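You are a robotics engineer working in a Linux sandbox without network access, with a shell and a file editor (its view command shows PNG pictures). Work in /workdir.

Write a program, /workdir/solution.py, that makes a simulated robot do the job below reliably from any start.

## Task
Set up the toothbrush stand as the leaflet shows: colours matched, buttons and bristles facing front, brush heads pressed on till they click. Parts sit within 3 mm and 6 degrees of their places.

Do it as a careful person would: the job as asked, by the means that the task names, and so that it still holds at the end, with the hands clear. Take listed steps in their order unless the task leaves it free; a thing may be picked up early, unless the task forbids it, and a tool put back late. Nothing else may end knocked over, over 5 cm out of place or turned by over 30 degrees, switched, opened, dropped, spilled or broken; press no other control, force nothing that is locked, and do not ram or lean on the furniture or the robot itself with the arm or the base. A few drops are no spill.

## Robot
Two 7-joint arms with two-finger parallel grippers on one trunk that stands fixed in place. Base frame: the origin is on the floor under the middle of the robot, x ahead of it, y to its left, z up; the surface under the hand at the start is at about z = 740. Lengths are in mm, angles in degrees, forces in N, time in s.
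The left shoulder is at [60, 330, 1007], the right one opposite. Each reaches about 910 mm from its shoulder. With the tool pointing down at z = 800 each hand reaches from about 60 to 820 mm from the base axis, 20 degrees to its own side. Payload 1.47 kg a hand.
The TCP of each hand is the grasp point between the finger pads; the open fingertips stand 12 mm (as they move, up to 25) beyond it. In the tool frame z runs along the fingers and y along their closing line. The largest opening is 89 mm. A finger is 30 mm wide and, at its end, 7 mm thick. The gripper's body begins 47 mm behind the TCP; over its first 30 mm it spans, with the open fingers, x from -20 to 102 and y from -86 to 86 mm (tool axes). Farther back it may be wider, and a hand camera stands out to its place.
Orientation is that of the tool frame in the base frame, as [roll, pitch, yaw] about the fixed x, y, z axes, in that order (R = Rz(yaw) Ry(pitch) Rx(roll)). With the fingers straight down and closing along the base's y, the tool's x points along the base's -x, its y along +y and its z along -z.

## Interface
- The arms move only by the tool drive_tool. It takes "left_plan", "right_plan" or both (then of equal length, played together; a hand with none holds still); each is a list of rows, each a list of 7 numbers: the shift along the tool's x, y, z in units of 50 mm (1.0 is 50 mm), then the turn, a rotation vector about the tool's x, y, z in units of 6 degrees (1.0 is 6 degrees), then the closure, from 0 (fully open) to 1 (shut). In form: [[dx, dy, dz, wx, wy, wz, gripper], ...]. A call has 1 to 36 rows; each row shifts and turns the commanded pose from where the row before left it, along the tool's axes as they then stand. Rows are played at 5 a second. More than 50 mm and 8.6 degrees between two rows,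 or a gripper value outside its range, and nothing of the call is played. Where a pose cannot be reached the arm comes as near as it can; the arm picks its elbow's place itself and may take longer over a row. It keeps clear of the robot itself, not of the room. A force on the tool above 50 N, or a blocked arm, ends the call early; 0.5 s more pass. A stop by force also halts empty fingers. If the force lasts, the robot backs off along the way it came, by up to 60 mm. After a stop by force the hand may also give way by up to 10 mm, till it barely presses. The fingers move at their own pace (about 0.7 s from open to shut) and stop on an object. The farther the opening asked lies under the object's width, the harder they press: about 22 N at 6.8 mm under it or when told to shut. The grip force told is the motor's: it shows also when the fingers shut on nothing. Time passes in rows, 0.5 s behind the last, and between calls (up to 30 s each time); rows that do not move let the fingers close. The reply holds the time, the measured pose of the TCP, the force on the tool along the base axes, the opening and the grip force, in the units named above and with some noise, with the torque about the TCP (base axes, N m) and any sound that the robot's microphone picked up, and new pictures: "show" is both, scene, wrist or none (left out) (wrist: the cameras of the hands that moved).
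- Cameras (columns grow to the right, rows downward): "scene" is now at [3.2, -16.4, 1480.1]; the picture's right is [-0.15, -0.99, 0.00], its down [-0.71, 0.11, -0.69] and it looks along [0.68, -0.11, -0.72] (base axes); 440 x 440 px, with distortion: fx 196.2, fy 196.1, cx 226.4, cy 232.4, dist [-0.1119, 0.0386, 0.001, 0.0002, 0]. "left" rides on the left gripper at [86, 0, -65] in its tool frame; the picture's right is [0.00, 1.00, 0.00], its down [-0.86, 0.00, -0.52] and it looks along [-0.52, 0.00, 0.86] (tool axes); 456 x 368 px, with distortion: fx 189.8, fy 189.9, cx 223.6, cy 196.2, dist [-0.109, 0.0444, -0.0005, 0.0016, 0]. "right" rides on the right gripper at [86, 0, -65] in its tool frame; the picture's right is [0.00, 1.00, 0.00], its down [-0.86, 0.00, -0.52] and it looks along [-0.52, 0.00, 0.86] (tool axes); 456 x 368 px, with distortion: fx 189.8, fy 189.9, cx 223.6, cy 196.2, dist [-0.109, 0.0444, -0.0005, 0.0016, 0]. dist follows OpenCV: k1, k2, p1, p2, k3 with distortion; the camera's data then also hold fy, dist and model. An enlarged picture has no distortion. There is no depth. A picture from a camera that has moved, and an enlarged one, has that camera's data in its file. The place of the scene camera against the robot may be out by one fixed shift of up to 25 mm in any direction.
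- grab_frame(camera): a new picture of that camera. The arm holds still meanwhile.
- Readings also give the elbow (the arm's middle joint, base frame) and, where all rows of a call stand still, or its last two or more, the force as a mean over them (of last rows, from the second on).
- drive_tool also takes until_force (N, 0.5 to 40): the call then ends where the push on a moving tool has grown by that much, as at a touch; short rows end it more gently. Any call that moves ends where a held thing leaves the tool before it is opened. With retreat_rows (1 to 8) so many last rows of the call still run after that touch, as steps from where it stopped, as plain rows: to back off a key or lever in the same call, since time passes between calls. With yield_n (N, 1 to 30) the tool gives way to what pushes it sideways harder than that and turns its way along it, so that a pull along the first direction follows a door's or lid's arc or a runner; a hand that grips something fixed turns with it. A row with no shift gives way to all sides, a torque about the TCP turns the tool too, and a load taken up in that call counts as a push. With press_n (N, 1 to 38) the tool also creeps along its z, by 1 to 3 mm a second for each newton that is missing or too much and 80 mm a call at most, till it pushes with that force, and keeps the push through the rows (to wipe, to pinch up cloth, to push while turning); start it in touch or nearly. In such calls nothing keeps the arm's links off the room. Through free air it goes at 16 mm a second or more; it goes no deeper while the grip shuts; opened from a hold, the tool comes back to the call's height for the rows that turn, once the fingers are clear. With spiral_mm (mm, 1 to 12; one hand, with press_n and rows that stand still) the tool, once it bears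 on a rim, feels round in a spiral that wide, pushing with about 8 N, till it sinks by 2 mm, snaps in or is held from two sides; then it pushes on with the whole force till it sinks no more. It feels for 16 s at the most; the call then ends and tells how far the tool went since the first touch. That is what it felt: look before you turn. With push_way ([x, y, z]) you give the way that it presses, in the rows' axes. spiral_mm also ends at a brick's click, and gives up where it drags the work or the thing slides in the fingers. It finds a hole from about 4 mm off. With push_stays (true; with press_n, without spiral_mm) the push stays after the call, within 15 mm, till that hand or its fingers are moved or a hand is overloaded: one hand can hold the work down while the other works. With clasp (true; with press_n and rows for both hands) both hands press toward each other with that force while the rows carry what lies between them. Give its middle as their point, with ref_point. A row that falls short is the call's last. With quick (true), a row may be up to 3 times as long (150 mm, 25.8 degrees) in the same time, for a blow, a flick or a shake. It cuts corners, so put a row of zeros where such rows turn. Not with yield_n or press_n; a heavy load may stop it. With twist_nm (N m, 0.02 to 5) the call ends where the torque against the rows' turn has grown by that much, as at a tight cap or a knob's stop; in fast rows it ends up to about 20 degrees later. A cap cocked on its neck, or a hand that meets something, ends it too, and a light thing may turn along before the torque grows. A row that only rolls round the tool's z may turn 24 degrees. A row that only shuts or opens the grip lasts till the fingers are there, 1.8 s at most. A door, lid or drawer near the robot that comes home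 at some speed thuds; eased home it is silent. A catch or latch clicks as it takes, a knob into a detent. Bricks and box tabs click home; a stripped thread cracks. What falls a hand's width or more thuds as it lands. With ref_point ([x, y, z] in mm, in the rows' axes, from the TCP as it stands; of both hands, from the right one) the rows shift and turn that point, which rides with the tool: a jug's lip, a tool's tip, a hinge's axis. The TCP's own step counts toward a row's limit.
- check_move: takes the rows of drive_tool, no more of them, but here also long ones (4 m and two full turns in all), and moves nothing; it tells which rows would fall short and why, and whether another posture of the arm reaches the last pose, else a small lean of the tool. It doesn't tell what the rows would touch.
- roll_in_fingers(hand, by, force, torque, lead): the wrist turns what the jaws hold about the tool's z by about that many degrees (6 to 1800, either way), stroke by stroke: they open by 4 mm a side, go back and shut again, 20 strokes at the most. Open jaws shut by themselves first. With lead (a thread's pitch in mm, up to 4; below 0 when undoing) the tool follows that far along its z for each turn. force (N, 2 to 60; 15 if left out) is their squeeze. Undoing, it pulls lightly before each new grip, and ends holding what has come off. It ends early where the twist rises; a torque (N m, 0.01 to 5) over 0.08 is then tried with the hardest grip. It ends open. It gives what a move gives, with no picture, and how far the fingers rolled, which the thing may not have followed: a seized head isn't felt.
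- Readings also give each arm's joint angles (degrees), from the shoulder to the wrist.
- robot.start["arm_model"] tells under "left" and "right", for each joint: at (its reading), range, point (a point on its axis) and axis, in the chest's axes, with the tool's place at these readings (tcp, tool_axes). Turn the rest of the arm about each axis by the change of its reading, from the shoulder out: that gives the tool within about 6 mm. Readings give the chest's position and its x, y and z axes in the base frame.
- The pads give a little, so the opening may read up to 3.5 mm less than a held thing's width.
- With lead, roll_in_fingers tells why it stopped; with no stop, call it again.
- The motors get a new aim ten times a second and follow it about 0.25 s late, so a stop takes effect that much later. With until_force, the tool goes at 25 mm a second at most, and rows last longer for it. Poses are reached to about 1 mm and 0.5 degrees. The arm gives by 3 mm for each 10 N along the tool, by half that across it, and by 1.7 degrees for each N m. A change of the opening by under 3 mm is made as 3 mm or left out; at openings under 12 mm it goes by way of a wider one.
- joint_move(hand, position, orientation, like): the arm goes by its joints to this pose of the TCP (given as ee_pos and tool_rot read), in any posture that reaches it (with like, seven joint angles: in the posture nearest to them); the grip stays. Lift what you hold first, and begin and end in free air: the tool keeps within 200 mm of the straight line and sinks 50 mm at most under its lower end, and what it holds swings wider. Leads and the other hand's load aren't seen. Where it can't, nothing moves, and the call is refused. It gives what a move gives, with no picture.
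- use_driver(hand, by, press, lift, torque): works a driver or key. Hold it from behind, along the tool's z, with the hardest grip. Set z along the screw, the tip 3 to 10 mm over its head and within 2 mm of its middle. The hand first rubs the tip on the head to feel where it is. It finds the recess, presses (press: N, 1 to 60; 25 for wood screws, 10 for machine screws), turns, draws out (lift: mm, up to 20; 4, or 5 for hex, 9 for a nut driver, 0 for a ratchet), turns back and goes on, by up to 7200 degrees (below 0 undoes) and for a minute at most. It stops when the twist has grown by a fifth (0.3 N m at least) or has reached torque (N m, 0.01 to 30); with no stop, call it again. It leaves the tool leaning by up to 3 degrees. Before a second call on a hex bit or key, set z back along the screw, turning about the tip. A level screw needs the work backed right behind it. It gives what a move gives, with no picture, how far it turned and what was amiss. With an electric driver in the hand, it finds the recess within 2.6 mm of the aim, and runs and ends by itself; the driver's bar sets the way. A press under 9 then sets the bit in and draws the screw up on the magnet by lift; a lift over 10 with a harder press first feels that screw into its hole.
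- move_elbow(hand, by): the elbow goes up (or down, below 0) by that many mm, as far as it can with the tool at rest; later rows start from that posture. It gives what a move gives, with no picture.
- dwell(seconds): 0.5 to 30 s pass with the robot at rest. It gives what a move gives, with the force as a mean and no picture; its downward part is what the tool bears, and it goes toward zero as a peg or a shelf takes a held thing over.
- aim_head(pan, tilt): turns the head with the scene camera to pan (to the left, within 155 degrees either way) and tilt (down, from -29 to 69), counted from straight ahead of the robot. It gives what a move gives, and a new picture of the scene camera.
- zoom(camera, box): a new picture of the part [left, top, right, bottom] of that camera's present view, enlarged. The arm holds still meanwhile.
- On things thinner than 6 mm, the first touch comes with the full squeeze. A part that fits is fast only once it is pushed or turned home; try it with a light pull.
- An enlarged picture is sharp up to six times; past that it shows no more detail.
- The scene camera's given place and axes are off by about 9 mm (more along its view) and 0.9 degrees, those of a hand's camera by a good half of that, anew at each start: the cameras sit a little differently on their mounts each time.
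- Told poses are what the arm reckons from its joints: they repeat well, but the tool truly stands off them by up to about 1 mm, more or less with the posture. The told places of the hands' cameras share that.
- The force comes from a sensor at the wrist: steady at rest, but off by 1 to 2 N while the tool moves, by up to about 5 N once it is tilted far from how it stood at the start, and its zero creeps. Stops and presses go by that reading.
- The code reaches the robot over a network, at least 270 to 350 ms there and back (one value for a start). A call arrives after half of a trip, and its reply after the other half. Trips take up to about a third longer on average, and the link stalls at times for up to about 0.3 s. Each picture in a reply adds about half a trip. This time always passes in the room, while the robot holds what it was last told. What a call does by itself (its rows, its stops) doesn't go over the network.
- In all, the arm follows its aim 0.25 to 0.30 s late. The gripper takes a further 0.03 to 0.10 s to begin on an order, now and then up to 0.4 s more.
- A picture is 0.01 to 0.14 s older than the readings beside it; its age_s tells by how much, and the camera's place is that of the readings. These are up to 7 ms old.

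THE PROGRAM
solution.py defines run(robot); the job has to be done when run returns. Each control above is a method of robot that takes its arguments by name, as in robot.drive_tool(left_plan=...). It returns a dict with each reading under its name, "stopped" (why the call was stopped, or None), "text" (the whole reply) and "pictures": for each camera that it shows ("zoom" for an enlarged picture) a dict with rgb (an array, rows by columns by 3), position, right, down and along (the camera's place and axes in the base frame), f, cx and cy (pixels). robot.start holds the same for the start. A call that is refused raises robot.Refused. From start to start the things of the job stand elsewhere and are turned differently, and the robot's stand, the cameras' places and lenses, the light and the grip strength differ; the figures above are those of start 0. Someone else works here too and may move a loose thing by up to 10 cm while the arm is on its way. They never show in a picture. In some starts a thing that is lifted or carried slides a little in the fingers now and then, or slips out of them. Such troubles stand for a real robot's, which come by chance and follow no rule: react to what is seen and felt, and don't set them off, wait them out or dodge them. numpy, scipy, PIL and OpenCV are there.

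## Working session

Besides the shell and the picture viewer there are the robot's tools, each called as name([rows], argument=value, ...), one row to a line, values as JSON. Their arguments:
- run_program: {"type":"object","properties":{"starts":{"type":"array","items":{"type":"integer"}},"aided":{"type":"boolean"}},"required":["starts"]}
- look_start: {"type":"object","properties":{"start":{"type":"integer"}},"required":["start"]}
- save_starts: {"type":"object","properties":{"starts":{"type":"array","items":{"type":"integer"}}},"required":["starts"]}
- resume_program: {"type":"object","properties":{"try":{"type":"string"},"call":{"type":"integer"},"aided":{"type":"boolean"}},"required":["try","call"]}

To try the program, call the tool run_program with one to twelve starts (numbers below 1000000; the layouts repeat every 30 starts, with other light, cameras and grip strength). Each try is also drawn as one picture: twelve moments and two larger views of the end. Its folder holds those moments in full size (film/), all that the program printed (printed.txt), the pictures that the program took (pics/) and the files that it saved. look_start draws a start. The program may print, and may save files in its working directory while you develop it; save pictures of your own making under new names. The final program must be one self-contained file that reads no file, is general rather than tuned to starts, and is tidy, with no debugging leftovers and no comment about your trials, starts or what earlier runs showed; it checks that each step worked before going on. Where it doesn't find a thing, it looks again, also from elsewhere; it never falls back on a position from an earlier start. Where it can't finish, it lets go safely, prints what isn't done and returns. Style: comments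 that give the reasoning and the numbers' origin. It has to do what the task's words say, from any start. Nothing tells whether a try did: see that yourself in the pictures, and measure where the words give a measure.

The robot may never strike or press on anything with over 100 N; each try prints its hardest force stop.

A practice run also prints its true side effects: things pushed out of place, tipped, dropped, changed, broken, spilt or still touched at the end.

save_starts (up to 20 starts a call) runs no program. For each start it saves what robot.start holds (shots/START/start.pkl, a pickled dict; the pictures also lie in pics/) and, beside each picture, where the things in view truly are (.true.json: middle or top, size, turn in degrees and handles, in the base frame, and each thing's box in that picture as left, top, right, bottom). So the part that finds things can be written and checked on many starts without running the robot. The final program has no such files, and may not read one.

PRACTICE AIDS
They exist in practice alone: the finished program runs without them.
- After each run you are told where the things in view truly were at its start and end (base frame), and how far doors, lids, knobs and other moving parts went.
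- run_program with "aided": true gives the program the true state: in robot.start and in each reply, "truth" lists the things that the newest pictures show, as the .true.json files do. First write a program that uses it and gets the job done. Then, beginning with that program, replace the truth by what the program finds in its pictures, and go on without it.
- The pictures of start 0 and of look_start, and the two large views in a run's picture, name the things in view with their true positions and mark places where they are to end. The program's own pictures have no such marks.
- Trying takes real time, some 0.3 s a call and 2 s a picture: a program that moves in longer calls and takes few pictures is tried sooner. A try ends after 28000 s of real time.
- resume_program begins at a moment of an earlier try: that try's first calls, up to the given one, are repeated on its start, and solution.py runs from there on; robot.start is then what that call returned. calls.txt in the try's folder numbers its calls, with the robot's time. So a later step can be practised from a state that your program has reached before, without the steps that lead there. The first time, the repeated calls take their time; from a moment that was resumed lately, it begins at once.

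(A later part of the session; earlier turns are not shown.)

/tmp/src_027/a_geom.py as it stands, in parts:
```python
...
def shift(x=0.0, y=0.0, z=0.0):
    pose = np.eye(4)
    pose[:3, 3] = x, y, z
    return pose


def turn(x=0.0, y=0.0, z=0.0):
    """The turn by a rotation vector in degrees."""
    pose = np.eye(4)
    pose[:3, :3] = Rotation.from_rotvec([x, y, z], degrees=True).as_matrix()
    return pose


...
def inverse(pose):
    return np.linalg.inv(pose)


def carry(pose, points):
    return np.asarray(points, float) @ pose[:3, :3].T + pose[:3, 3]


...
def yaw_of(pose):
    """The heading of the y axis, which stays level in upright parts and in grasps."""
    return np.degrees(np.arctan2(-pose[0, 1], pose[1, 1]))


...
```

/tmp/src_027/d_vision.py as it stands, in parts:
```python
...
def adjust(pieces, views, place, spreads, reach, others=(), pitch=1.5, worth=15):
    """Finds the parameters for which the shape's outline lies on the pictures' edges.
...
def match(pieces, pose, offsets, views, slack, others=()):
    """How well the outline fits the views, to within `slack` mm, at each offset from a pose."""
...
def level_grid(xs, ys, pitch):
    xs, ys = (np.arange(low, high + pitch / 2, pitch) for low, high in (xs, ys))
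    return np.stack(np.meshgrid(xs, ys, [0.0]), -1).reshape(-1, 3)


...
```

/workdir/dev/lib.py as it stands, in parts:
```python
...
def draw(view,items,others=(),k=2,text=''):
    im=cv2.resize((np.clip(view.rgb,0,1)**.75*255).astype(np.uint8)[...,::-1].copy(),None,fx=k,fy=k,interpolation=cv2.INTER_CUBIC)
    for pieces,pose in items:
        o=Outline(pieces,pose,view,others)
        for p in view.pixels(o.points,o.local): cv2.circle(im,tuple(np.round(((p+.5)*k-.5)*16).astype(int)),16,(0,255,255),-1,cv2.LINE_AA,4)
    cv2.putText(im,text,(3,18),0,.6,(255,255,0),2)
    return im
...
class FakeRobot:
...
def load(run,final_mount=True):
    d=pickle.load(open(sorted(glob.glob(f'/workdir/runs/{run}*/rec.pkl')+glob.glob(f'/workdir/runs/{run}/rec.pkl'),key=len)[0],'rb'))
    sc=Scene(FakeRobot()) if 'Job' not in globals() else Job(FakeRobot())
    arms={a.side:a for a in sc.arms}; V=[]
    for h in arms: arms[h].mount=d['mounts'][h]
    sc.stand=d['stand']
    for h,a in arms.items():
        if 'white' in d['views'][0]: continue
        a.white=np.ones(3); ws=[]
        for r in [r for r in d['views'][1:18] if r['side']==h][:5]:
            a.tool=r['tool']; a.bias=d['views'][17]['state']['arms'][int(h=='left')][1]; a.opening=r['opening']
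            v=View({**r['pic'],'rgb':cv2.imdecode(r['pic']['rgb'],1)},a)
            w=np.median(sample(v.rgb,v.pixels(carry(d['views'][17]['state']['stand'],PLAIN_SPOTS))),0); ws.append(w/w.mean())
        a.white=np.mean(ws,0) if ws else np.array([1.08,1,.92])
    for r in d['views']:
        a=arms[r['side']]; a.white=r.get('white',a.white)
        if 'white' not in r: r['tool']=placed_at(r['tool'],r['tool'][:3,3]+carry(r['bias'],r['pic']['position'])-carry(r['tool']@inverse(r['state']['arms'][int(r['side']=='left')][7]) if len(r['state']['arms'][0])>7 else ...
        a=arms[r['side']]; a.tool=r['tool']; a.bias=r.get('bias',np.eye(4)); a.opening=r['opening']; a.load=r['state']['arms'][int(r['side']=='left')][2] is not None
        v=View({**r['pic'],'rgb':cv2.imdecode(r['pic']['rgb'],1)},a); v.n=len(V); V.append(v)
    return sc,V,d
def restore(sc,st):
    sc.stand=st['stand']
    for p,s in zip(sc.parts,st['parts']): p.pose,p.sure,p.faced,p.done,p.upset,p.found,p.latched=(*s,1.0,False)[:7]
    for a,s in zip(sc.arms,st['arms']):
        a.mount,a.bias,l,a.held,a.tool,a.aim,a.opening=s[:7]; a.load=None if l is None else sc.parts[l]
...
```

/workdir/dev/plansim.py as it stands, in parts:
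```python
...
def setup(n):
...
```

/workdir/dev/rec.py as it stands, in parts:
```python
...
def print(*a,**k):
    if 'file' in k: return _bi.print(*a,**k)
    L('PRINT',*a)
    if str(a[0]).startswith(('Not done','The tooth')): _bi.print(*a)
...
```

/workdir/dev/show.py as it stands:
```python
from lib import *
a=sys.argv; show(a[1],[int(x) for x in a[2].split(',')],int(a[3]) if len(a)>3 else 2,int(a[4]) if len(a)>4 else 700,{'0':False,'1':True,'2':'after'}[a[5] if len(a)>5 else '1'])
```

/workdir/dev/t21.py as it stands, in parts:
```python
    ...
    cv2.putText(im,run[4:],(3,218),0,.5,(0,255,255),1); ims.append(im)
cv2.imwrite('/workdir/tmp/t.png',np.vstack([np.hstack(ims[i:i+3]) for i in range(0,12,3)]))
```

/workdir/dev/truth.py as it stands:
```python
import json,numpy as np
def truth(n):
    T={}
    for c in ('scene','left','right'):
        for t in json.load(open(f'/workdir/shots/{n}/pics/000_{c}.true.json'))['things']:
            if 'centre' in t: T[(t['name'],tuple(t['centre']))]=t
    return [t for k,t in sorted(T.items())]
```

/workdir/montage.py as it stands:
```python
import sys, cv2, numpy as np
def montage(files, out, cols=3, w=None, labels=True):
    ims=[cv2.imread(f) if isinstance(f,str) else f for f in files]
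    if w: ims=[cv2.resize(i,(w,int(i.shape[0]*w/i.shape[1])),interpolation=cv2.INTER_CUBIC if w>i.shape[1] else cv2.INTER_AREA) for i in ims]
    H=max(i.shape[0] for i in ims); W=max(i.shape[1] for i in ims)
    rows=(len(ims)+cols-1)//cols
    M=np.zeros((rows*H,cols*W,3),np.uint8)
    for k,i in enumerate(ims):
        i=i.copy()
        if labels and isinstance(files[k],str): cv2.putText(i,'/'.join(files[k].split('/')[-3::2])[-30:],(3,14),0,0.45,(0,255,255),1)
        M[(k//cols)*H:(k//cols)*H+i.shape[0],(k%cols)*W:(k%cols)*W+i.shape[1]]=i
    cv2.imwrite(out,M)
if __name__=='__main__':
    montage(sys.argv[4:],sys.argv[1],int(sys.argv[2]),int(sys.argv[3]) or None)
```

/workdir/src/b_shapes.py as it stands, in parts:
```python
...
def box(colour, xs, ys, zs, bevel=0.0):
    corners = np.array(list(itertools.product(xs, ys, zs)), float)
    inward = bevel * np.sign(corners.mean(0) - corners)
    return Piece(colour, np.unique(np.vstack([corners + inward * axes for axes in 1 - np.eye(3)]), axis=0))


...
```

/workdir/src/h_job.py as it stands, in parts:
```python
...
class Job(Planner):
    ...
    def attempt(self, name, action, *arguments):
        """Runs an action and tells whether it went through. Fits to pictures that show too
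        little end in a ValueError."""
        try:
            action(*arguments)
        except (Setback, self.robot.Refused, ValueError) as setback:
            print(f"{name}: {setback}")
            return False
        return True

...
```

```bash
cd /workdir/dev; export OMP_NUM_THREADS=1; cat > t37.py <<'E'
from lib import *
import json
# top-down rectification of the scene picture onto a plane leaning like the leaflet
from plansim import setup
ims=[]
for n in map(int,sys.argv[1].split(',')):
    job=setup(n); pic=FakeRobot(n).start['pictures']['scene']
    R=np.array([pic[k] for k in ('right','down','along')]).T; c=np.array(pic['position'])
    xs,ys=np.meshgrid(np.arange(420,-240,-2.),np.arange(560,-560,-2.),indexing='ij')
    P=carry(job.stand,np.stack([xs,ys,np.full_like(xs,-41)],-1)); q=(P-c)@R; uv=q[...,:2]/q[...,2:]
    r2=(uv**2).sum(-1,keepdims=True); uv=uv*(1+pic['dist'][0]*r2+pic['dist'][1]*r2**2)*pic['f']+[pic['cx'],pic['cy']]
    im=cv2.remap(pic['rgb'][...,::-1].copy(),uv.astype(np.float32),None,cv2.INTER_CUBIC)
    for x,y0,y1 in ((155,-240,240),(98,-115,115),(-30,-115,115)): cv2.line(im,(int((560-y1)/2),int((420-x)/2)),(int((560-y0)/2),int((420-x)/2)),(0,255,255),1)
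    cv2.putText(im,str(n),(3,18),0,.6,(255,255,0),2); ims.append(im)
montage(ims,'/workdir/tmp/t.png',3)
E
python3 t37.py 4,5,7,9,11,13,15,17,18,20,23,24
```

```text
(no output)
```

View /workdir/tmp/t.png

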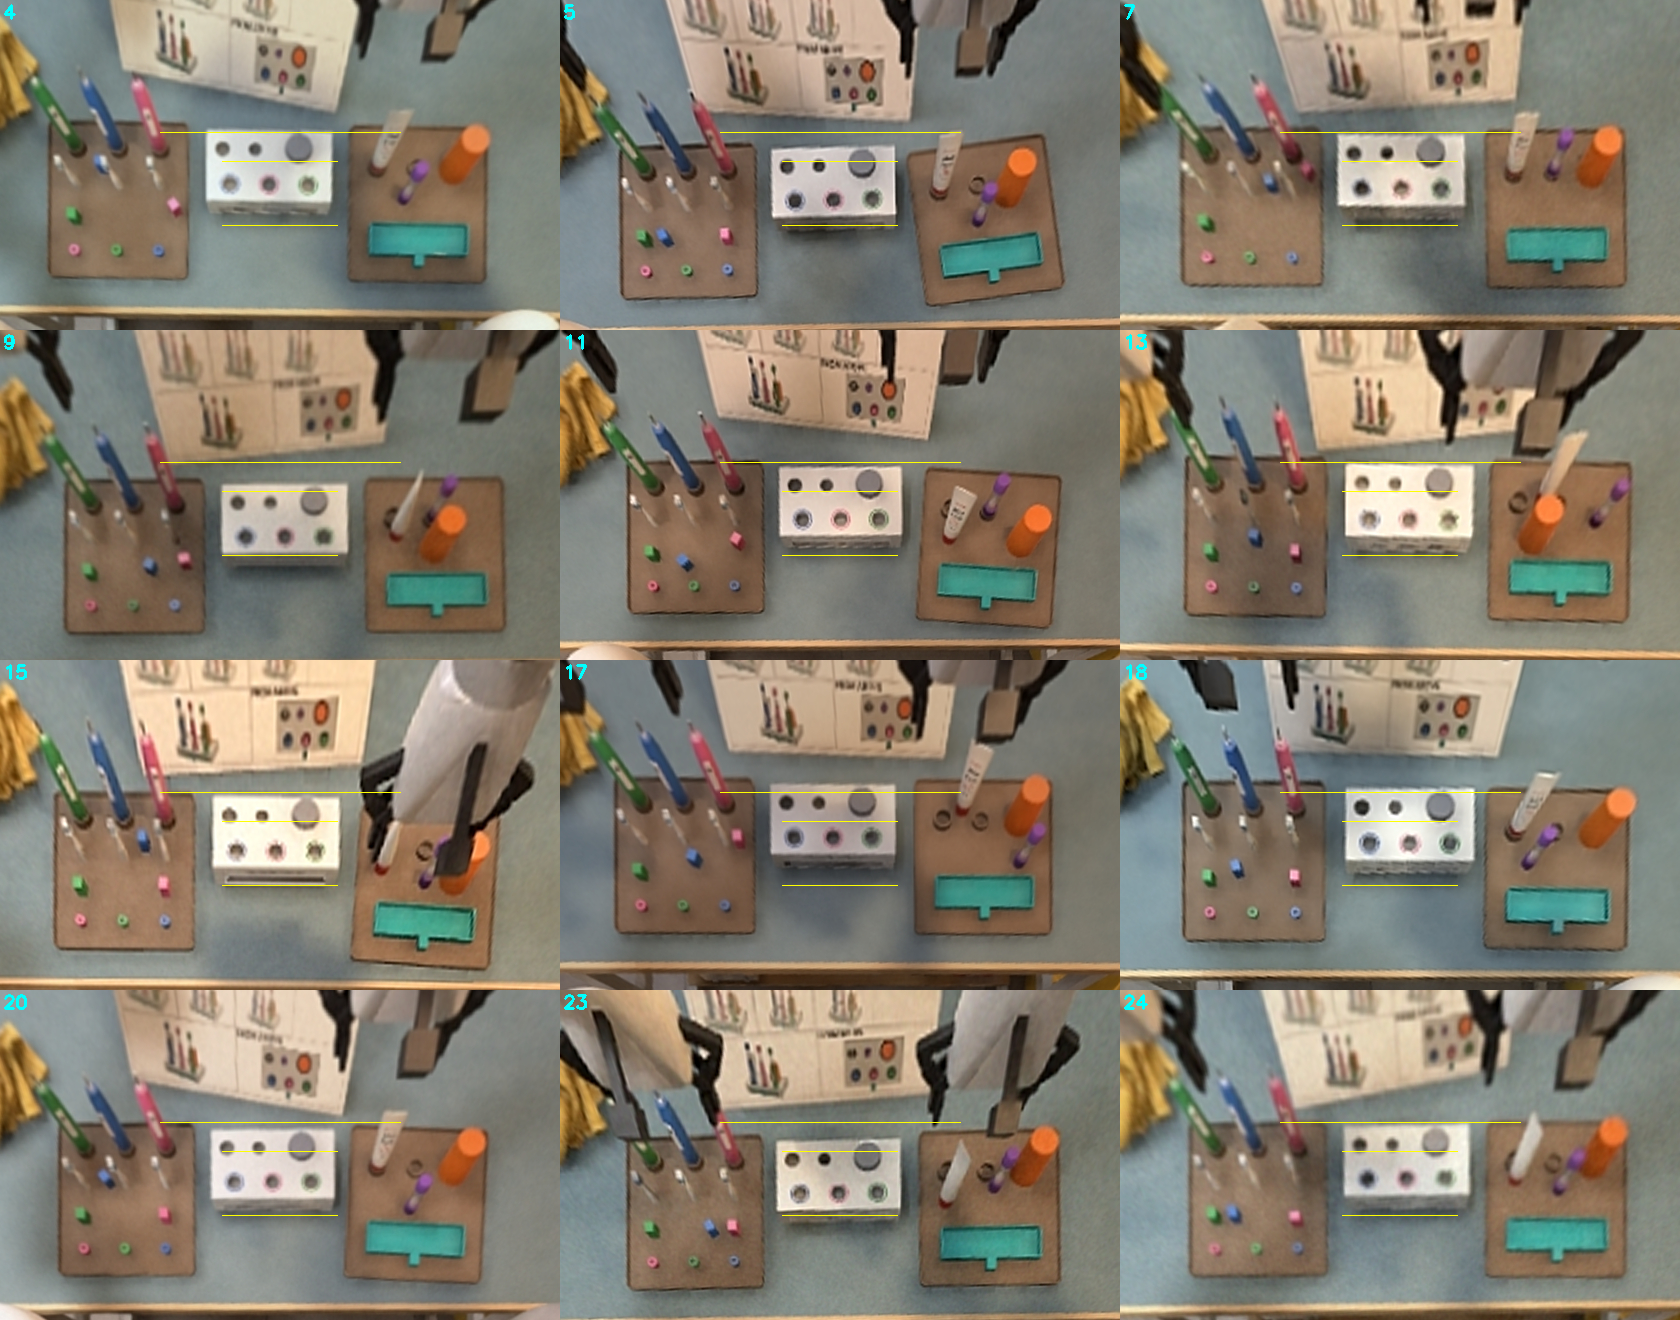

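```bash
cd /workdir; sed -n 225,262p runs/028_start24/calls.txt | tr '\n' ';'; python3 montage.py tmp/t.png 4 400 $(for k in 237 240 253 256 259 263 266 274; do echo runs/028_start24/pics/${k}_zoom.png; done); for k in 229 232 237 240 253 256 259 263 266 274; do python3 -c "
import json;d=json.load(open('runs/028_start24/pics/${k}_zoom.json'));print($k,d['position'])"; done
```

```text
225 407.4 s drive_tool;226 407.7 s zoom;227 408.3 s check_move;228 411.9 s drive_tool;229 412.3 s zoom;230 421.6 s check_move;231 426.1 s drive_tool;232 426.4 s zoom;233 427.2 s check_move;234 427.7 s check_move;235 435.8 s drive_tool;236 436.9 s joint_move;237 437.4 s check_move;238 440.8 s drive_tool;239 441.1 s zoom;240 441.7 s check_move;241 443.8 s drive_tool;242 444.2 s zoom;243 454.9 s drive_tool;244 455.5 s check_move;245 456.0 s check_move;246 459.4 s drive_tool;247 460.7 s joint_move;248 461.0 s check_move;249 469.1 s drive_tool;250 469.4 s zoom;251 470.1 s check_move;252 470.6 s check_move;253 478.7 s drive_tool;254 479.8 s joint_move;255 480.2 s check_move;256 483.7 s drive_tool;257 484.1 s zoom;258 484.7 s check_move;259 486.9 s drive_tool;260 487.2 s zoom;261 496.4 s drive_tool;262 496.9 s check_move;229 [401.5, -26.6, 1024.5]
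232 [351.8, 16.6, 1030.1]
237 [650.9, 304.3, 1010.5]
240 [649.6, 303.8, 1006.1]
253 [298.4, -20.9, 869.1]
256 [400.2, 207.1, 1079.0]
259 [532.6, 145.9, 1078.7]
263 [593.2, 276.9, 1078.7]
266 [584.8, 371.7, 909.0]
274 [514.5, 174.7, 946.9]
```

View /workdir/tmp/t.png

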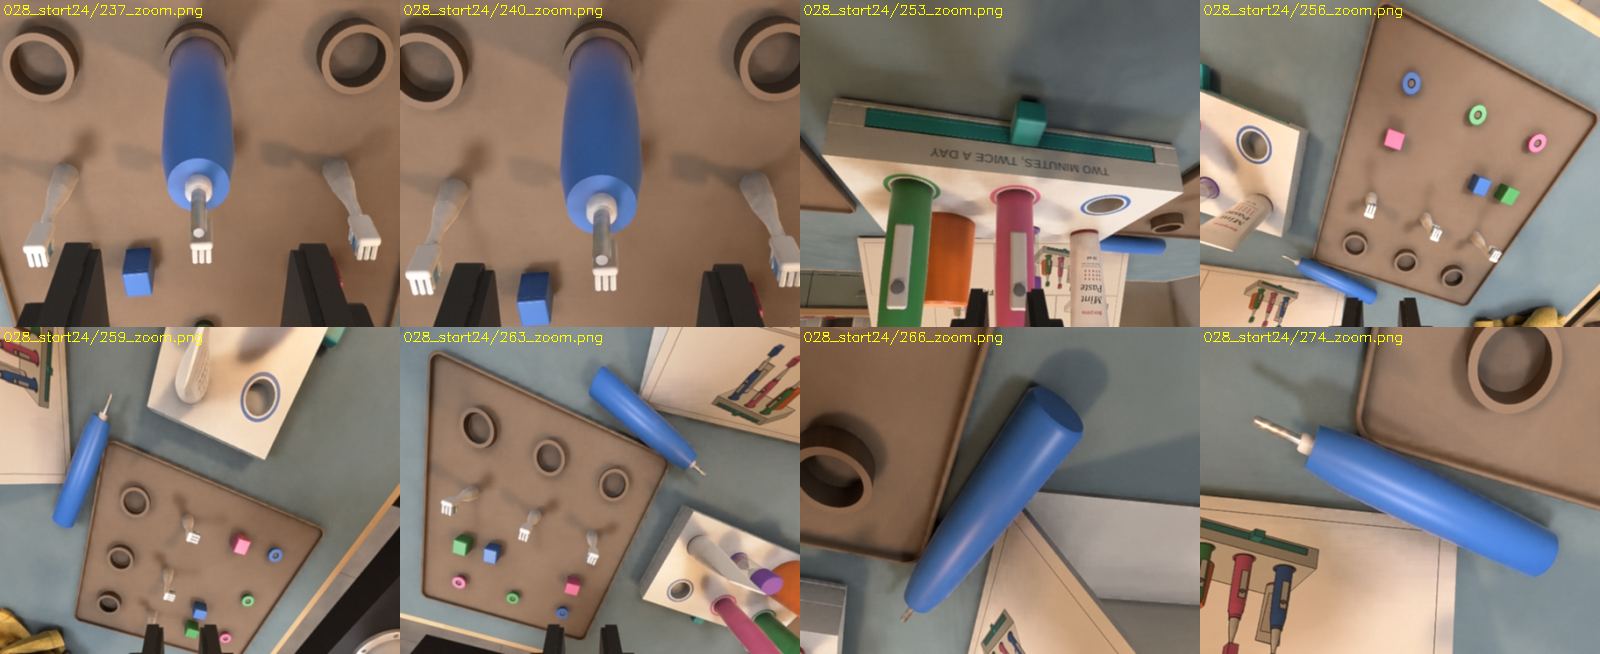

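```bash
cd /workdir/dev; export OMP_NUM_THREADS=1; python3 show.py 026_start37 0,1,2,3,4,5,7,8,9,10,11,12 4 400 0
```

```text
(no output)
```

View /workdir/tmp/t.png

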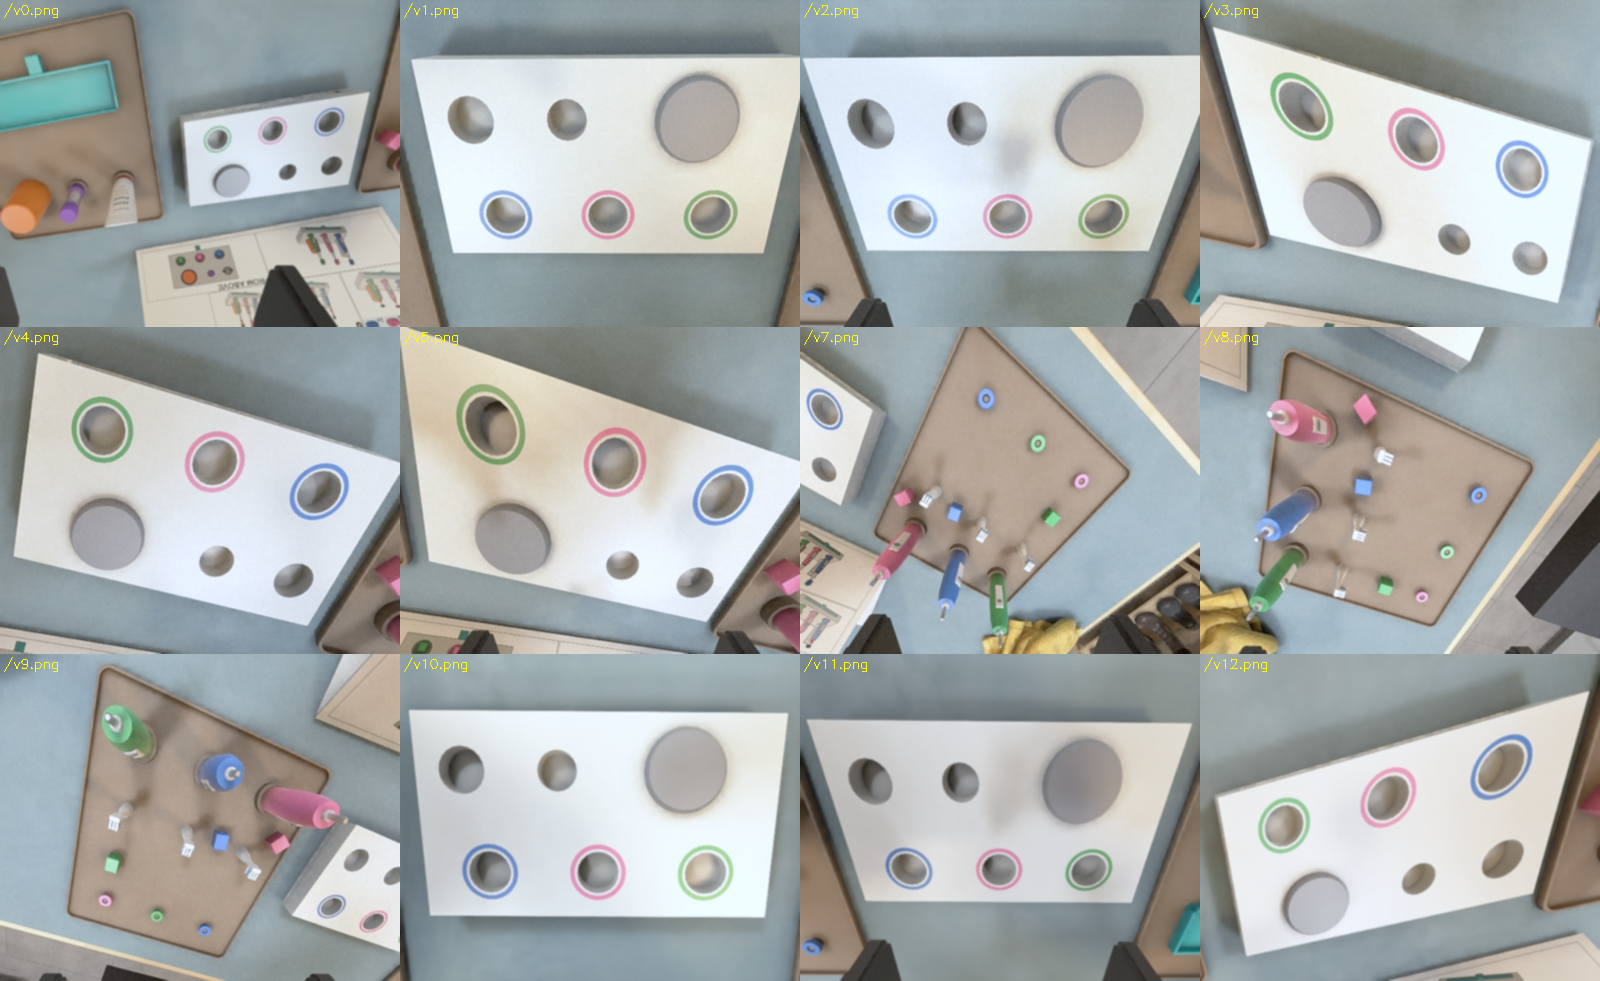

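```bash
cd /workdir/dev; export OMP_NUM_THREADS=1; cat > t38.py <<'E'
from lib import *
face=[box("pale",(0,1),(-210,210),(0,297))]
ims=[]
for run in sys.argv[1:]:
    sc,V,d=load(run); st=d['views'][20]['state']; restore(sc,st); v=V[0]; v.arm.mount=d['mounts']['right']
    cands=[]
    for yaw in range(-16,17,2):
        rest=sc.stand@shift(220,0,-41)@turn(z=yaw)@turn(y=15)
        offs=level_grid((-60,60),(-70,70),4)
        s=match(face,rest,offs,[v],4); cands.append((s.max(),shift(*offs[s.argmax()])@rest))
    s,pose=max(cands,key=lambda c:c[0])
    base=pose@turn(y=-15)
    def place(p,view): return base@shift(p[0],p[1])@turn(z=p[2])@turn(y=15+p[3])@np.diag([1,1+p[4]/420,1,1])
    val,f=adjust(face,[v],place,(10,10,3,8,20),12,pitch=4)
    pose=place(val,v); loc=inverse(sc.stand)@base@shift(val[0],val[1])@turn(z=val[2])
    print(run,'%.2f f %.2f'%(s,f),loc[:2,3],'yaw %.1f lean %.1f width %.0f'%(yaw_of(loc),15+val[3],420+val[4]))
    ims.append(draw(v,[(face,pose)],k=1,text=run))
montage(ims,'/workdir/tmp/t.png',4,400)
E
python3 t38.py $(ls ../runs | grep "026\|027_start[67]0\|027_start64")
```

```text
026_start32 0.70 f 1.00 [211.35  66.38] yaw -8.4 lean 29.7 width 424
026_start34 0.52 f 0.57 [191.43 -20.57] yaw -10.4 lean 15.4 width 427
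026_start37 0.64 f 1.00 [189.72  -0.89] yaw 3.8 lean 27.1 width 424
026_start39 0.65 f 1.00 [193.68  13.11] yaw 5.7 lean 29.7 width 426
026_start41 0.64 f 1.00 [211.26  41.15] yaw -6.7 lean 28.6 width 425
026_start61 0.61 f 1.00 [191.14  -2.03] yaw 5.7 lean 29.8 width 424
026_start63 0.65 f 1.00 [195.84 -30.42] yaw -0.6 lean 29.6 width 425
026_start65 0.66 f 1.00 [200.46  63.39] yaw -4.1 lean 29.1 width 425
026_start66 0.62 f 1.00 [213.5   39.87] yaw -2.6 lean 29.4 width 426
026_start68 0.68 f 1.00 [190.09  43.85] yaw -9.0 lean 29.8 width 425
027_start64 0.59 f 1.00 [206.91  76.32] yaw -10.6 lean 29.8 width 425
027_start70 0.61 f 0.95 [196.35  45.45] yaw 2.9 lean 25.2 width 422
```

View /workdir/tmp/t.png

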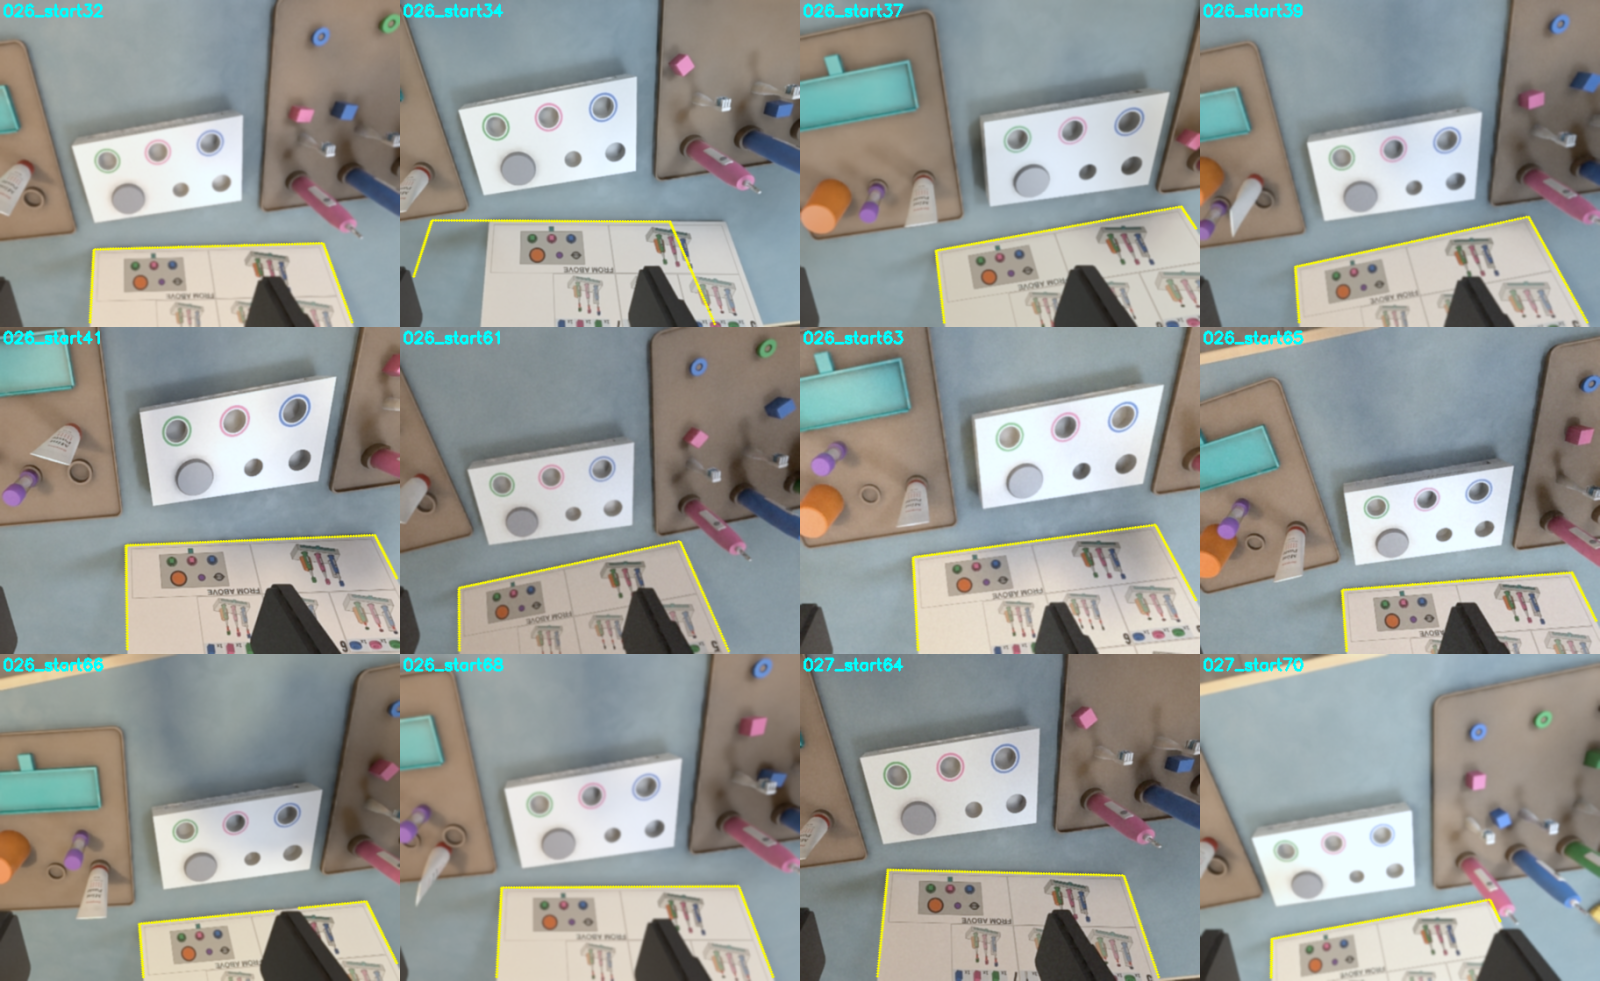

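```bash
cd /workdir/dev; export OMP_NUM_THREADS=1; cat > t39.py <<'E'
from plansim import *
for n in range(25):
    job=setup(n); S=inverse(job.stand)
    print(n,job.stand[:2,3].round(),' '.join('%s(%d,%d,%d)'%(p.name.split()[-1][:3],*(S@p.pose)[:2,3],yaw_of(p.pose)) for p in job.parts[:5]+job.parts[13:]))
E
python3 t39.py; cat > t40.py <<'E'
from plansim import *
import json
ims=[]
for n,(x,y,yaw) in ((2,(211,66,-8.4)),(7,(190,-1,3.8)),(11,(211,41,-6.7)),(3,(196,-30,-.6))):
    job=setup(n); pic=FakeRobot(n).start['pictures']['scene']; R=np.array([pic[k] for k in ('right','down','along')]).T; c=np.array(pic['position'])
    im=cv2.resize(pic['rgb'][...,::-1].copy(),None,fx=4,fy=4,interpolation=cv2.INTER_CUBIC)
    L=job.stand@shift(x,y,-41)@turn(z=yaw)@turn(y=30)
    for h in (0,260,300,340):
      for yy in (-212,212):
        q=(carry(L,(0,yy,h))-c)@R; uv=q[:2]/q[2]; r2=uv@uv; uv=uv*(1+pic['dist'][0]*r2+pic['dist'][1]*r2**2)*pic['f']+[pic['cx'],pic['cy']]
        cv2.circle(im,tuple(int(v) for v in (uv+.5)*4),4,(0,255,255),-1)
    ims.append(im[300:1000,450:1350])
montage(ims,'/workdir/tmp/t.png',2,700)
E
python3 t40.py
```

```text
0 [576. -36.] pan(-112,-289,0) tub(60,-252,-53) tim(-1,-220,6) bea(58,-359,0) han(99,217,15) hoo(-11,192,-169) hoo(-67,302,-158) hoo(-41,374,1)
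1 [476. -36.] pan(-139,-304,7) tub(-12,-200,153) tim(-11,-293,-79) bea(38,-355,7) han(96,218,19) hoo(-16,207,141) hoo(-38,313,-56) hoo(-55,366,5)
2 [476. -36.] pan(-123,-280,-3) tub(0,-206,-40) tim(-27,-319,153) bea(43,-359,-3) han(99,213,13) hoo(-11,202,77) hoo(-5,259,166) hoo(-37,375,-1)
3 [426. 114.] pan(-112,-289,0) tub(58,-209,0) tim(-17,-309,-22) bea(58,-359,0) han(89,210,15) hoo(-49,210,0) hoo(-26,318,141) hoo(-49,370,0)
4 [426. -36.] pan(-112,-289,0) tub(58,-209,0) tim(-1,-261,-117) bea(58,-359,0) han(89,210,15) hoo(-30,179,35) hoo(49,317,88) hoo(-49,370,0)
5 [526.  64.] pan(-122,-300,7) tub(37,-201,7) tim(-23,-275,-172) bea(31,-334,-174) han(89,210,15) hoo(-49,210,0) hoo(-48,330,-157) hoo(-49,370,0)
6 [526.  64.] pan(-116,-276,-6) tub(62,-216,-6) tim(-2,-230,-173) bea(-3,-347,106) han(89,210,15) hoo(-35,209,-40) hoo(13,334,-166) hoo(-49,370,0)
7 [476. 114.] pan(-114,-292,1) tub(55,-210,1) tim(56,-285,1) bea(57,-360,1) han(89,210,15) hoo(47,178,147) hoo(25,248,12) hoo(-49,370,0)
8 [476.  14.] pan(-136,-285,-3) tub(60,-241,-117) tim(-7,-250,-161) bea(-27,-333,77) han(89,210,15) hoo(-49,210,0) hoo(23,250,76) hoo(-49,370,0)
9 [476.  14.] pan(-112,-289,0) tub(27,-215,74) tim(58,-284,0) bea(1,-289,170) han(89,210,15) hoo(-29,189,-81) hoo(-39,255,156) hoo(-49,370,0)
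10 [526. -86.] pan(-146,-288,3) tub(-17,-198,-43) tim(-45,-280,119) bea(28,-349,3) han(89,210,15) hoo(-49,210,0) hoo(14,250,22) hoo(-49,370,0)
11 [426.  64.] pan(-136,-281,-4) tub(-14,-211,-27) tim(34,-288,-4) bea(-25,-353,26) han(89,210,15) hoo(-26,203,149) hoo(-67,306,132) hoo(-49,370,0)
12 [476.  14.] pan(-119,-277,-4) tub(64,-251,167) tim(-13,-299,102) bea(46,-358,-4) han(89,210,15) hoo(-24,203,-64) hoo(-82,323,-145) hoo(-49,370,0)
13 [526. -36.] pan(-112,-289,0) tub(69,-256,-166) tim(26,-357,36) bea(-6,-238,2) han(89,210,15) hoo(-49,210,0) hoo(-21,287,79) hoo(-49,370,0)
14 [476.  64.] pan(-132,-274,-6) tub(46,-213,-6) tim(-1,-225,-94) bea(3,-351,-136) han(89,210,15) hoo(-49,210,0) hoo(-46,263,-134) hoo(-49,370,0)
15 [626. -36.] pan(-136,-283,-4) tub(0,-204,75) tim(-27,-287,-3) bea(-20,-345,-98) han(89,210,15) hoo(-49,210,0) hoo(37,250,0) hoo(-49,370,0)
16 [526. -36.] pan(-126,-295,2) tub(41,-208,2) tim(-5,-236,-38) bea(-8,-351,36) han(101,219,15) hoo(-10,215,-51) hoo(48,259,-3) hoo(-40,376,1)
17 [476.  64.] pan(-112,-289,0) tub(82,-248,-27) tim(-21,-359,151) bea(58,-359,0) han(89,210,15) hoo(13,182,-178) hoo(-23,267,160) hoo(-49,370,0)
18 [426. -86.] pan(-126,-280,-1) tub(45,-202,-1) tim(-14,-226,-82) bea(43,-352,-1) han(89,210,15) hoo(-49,210,0) hoo(-31,318,13) hoo(-49,370,0)
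19 [476. -36.] pan(-120,-279,0) tub(51,-200,0) tim(-14,-278,-166) bea(50,-350,0) han(90,208,15) hoo(-48,208,0) hoo(-62,315,-58) hoo(-48,368,0)
20 [426.  14.] pan(-122,-275,-3) tub(52,-203,-3) tim(-31,-267,-118) bea(44,-353,-3) han(89,210,15) hoo(-49,210,0) hoo(21,324,-139) hoo(-49,370,0)
21 [476.  14.] pan(-123,-280,-7) tub(-5,-205,7) tim(-22,-328,161) bea(46,-303,72) han(89,210,15) hoo(-49,210,0) hoo(-16,230,72) hoo(-49,370,0)
22 [476.  14.] pan(-118,-298,3) tub(6,-215,46) tim(52,-286,3) bea(55,-360,3) han(89,210,15) hoo(-49,210,0) hoo(-38,268,168) hoo(-49,370,0)
23 [476.  14.] pan(-112,-289,0) tub(3,-206,114) tim(28,-299,33) bea(58,-359,0) han(90,204,15) hoo(-48,204,0) hoo(-48,248,-151) hoo(-48,364,0)
24 [476.  14.] pan(-120,-285,-1) tub(21,-209,112) tim(0,-292,148) bea(49,-357,-1) han(89,210,15) hoo(-57,212,-87) hoo(-47,331,4) hoo(-49,370,0)
```

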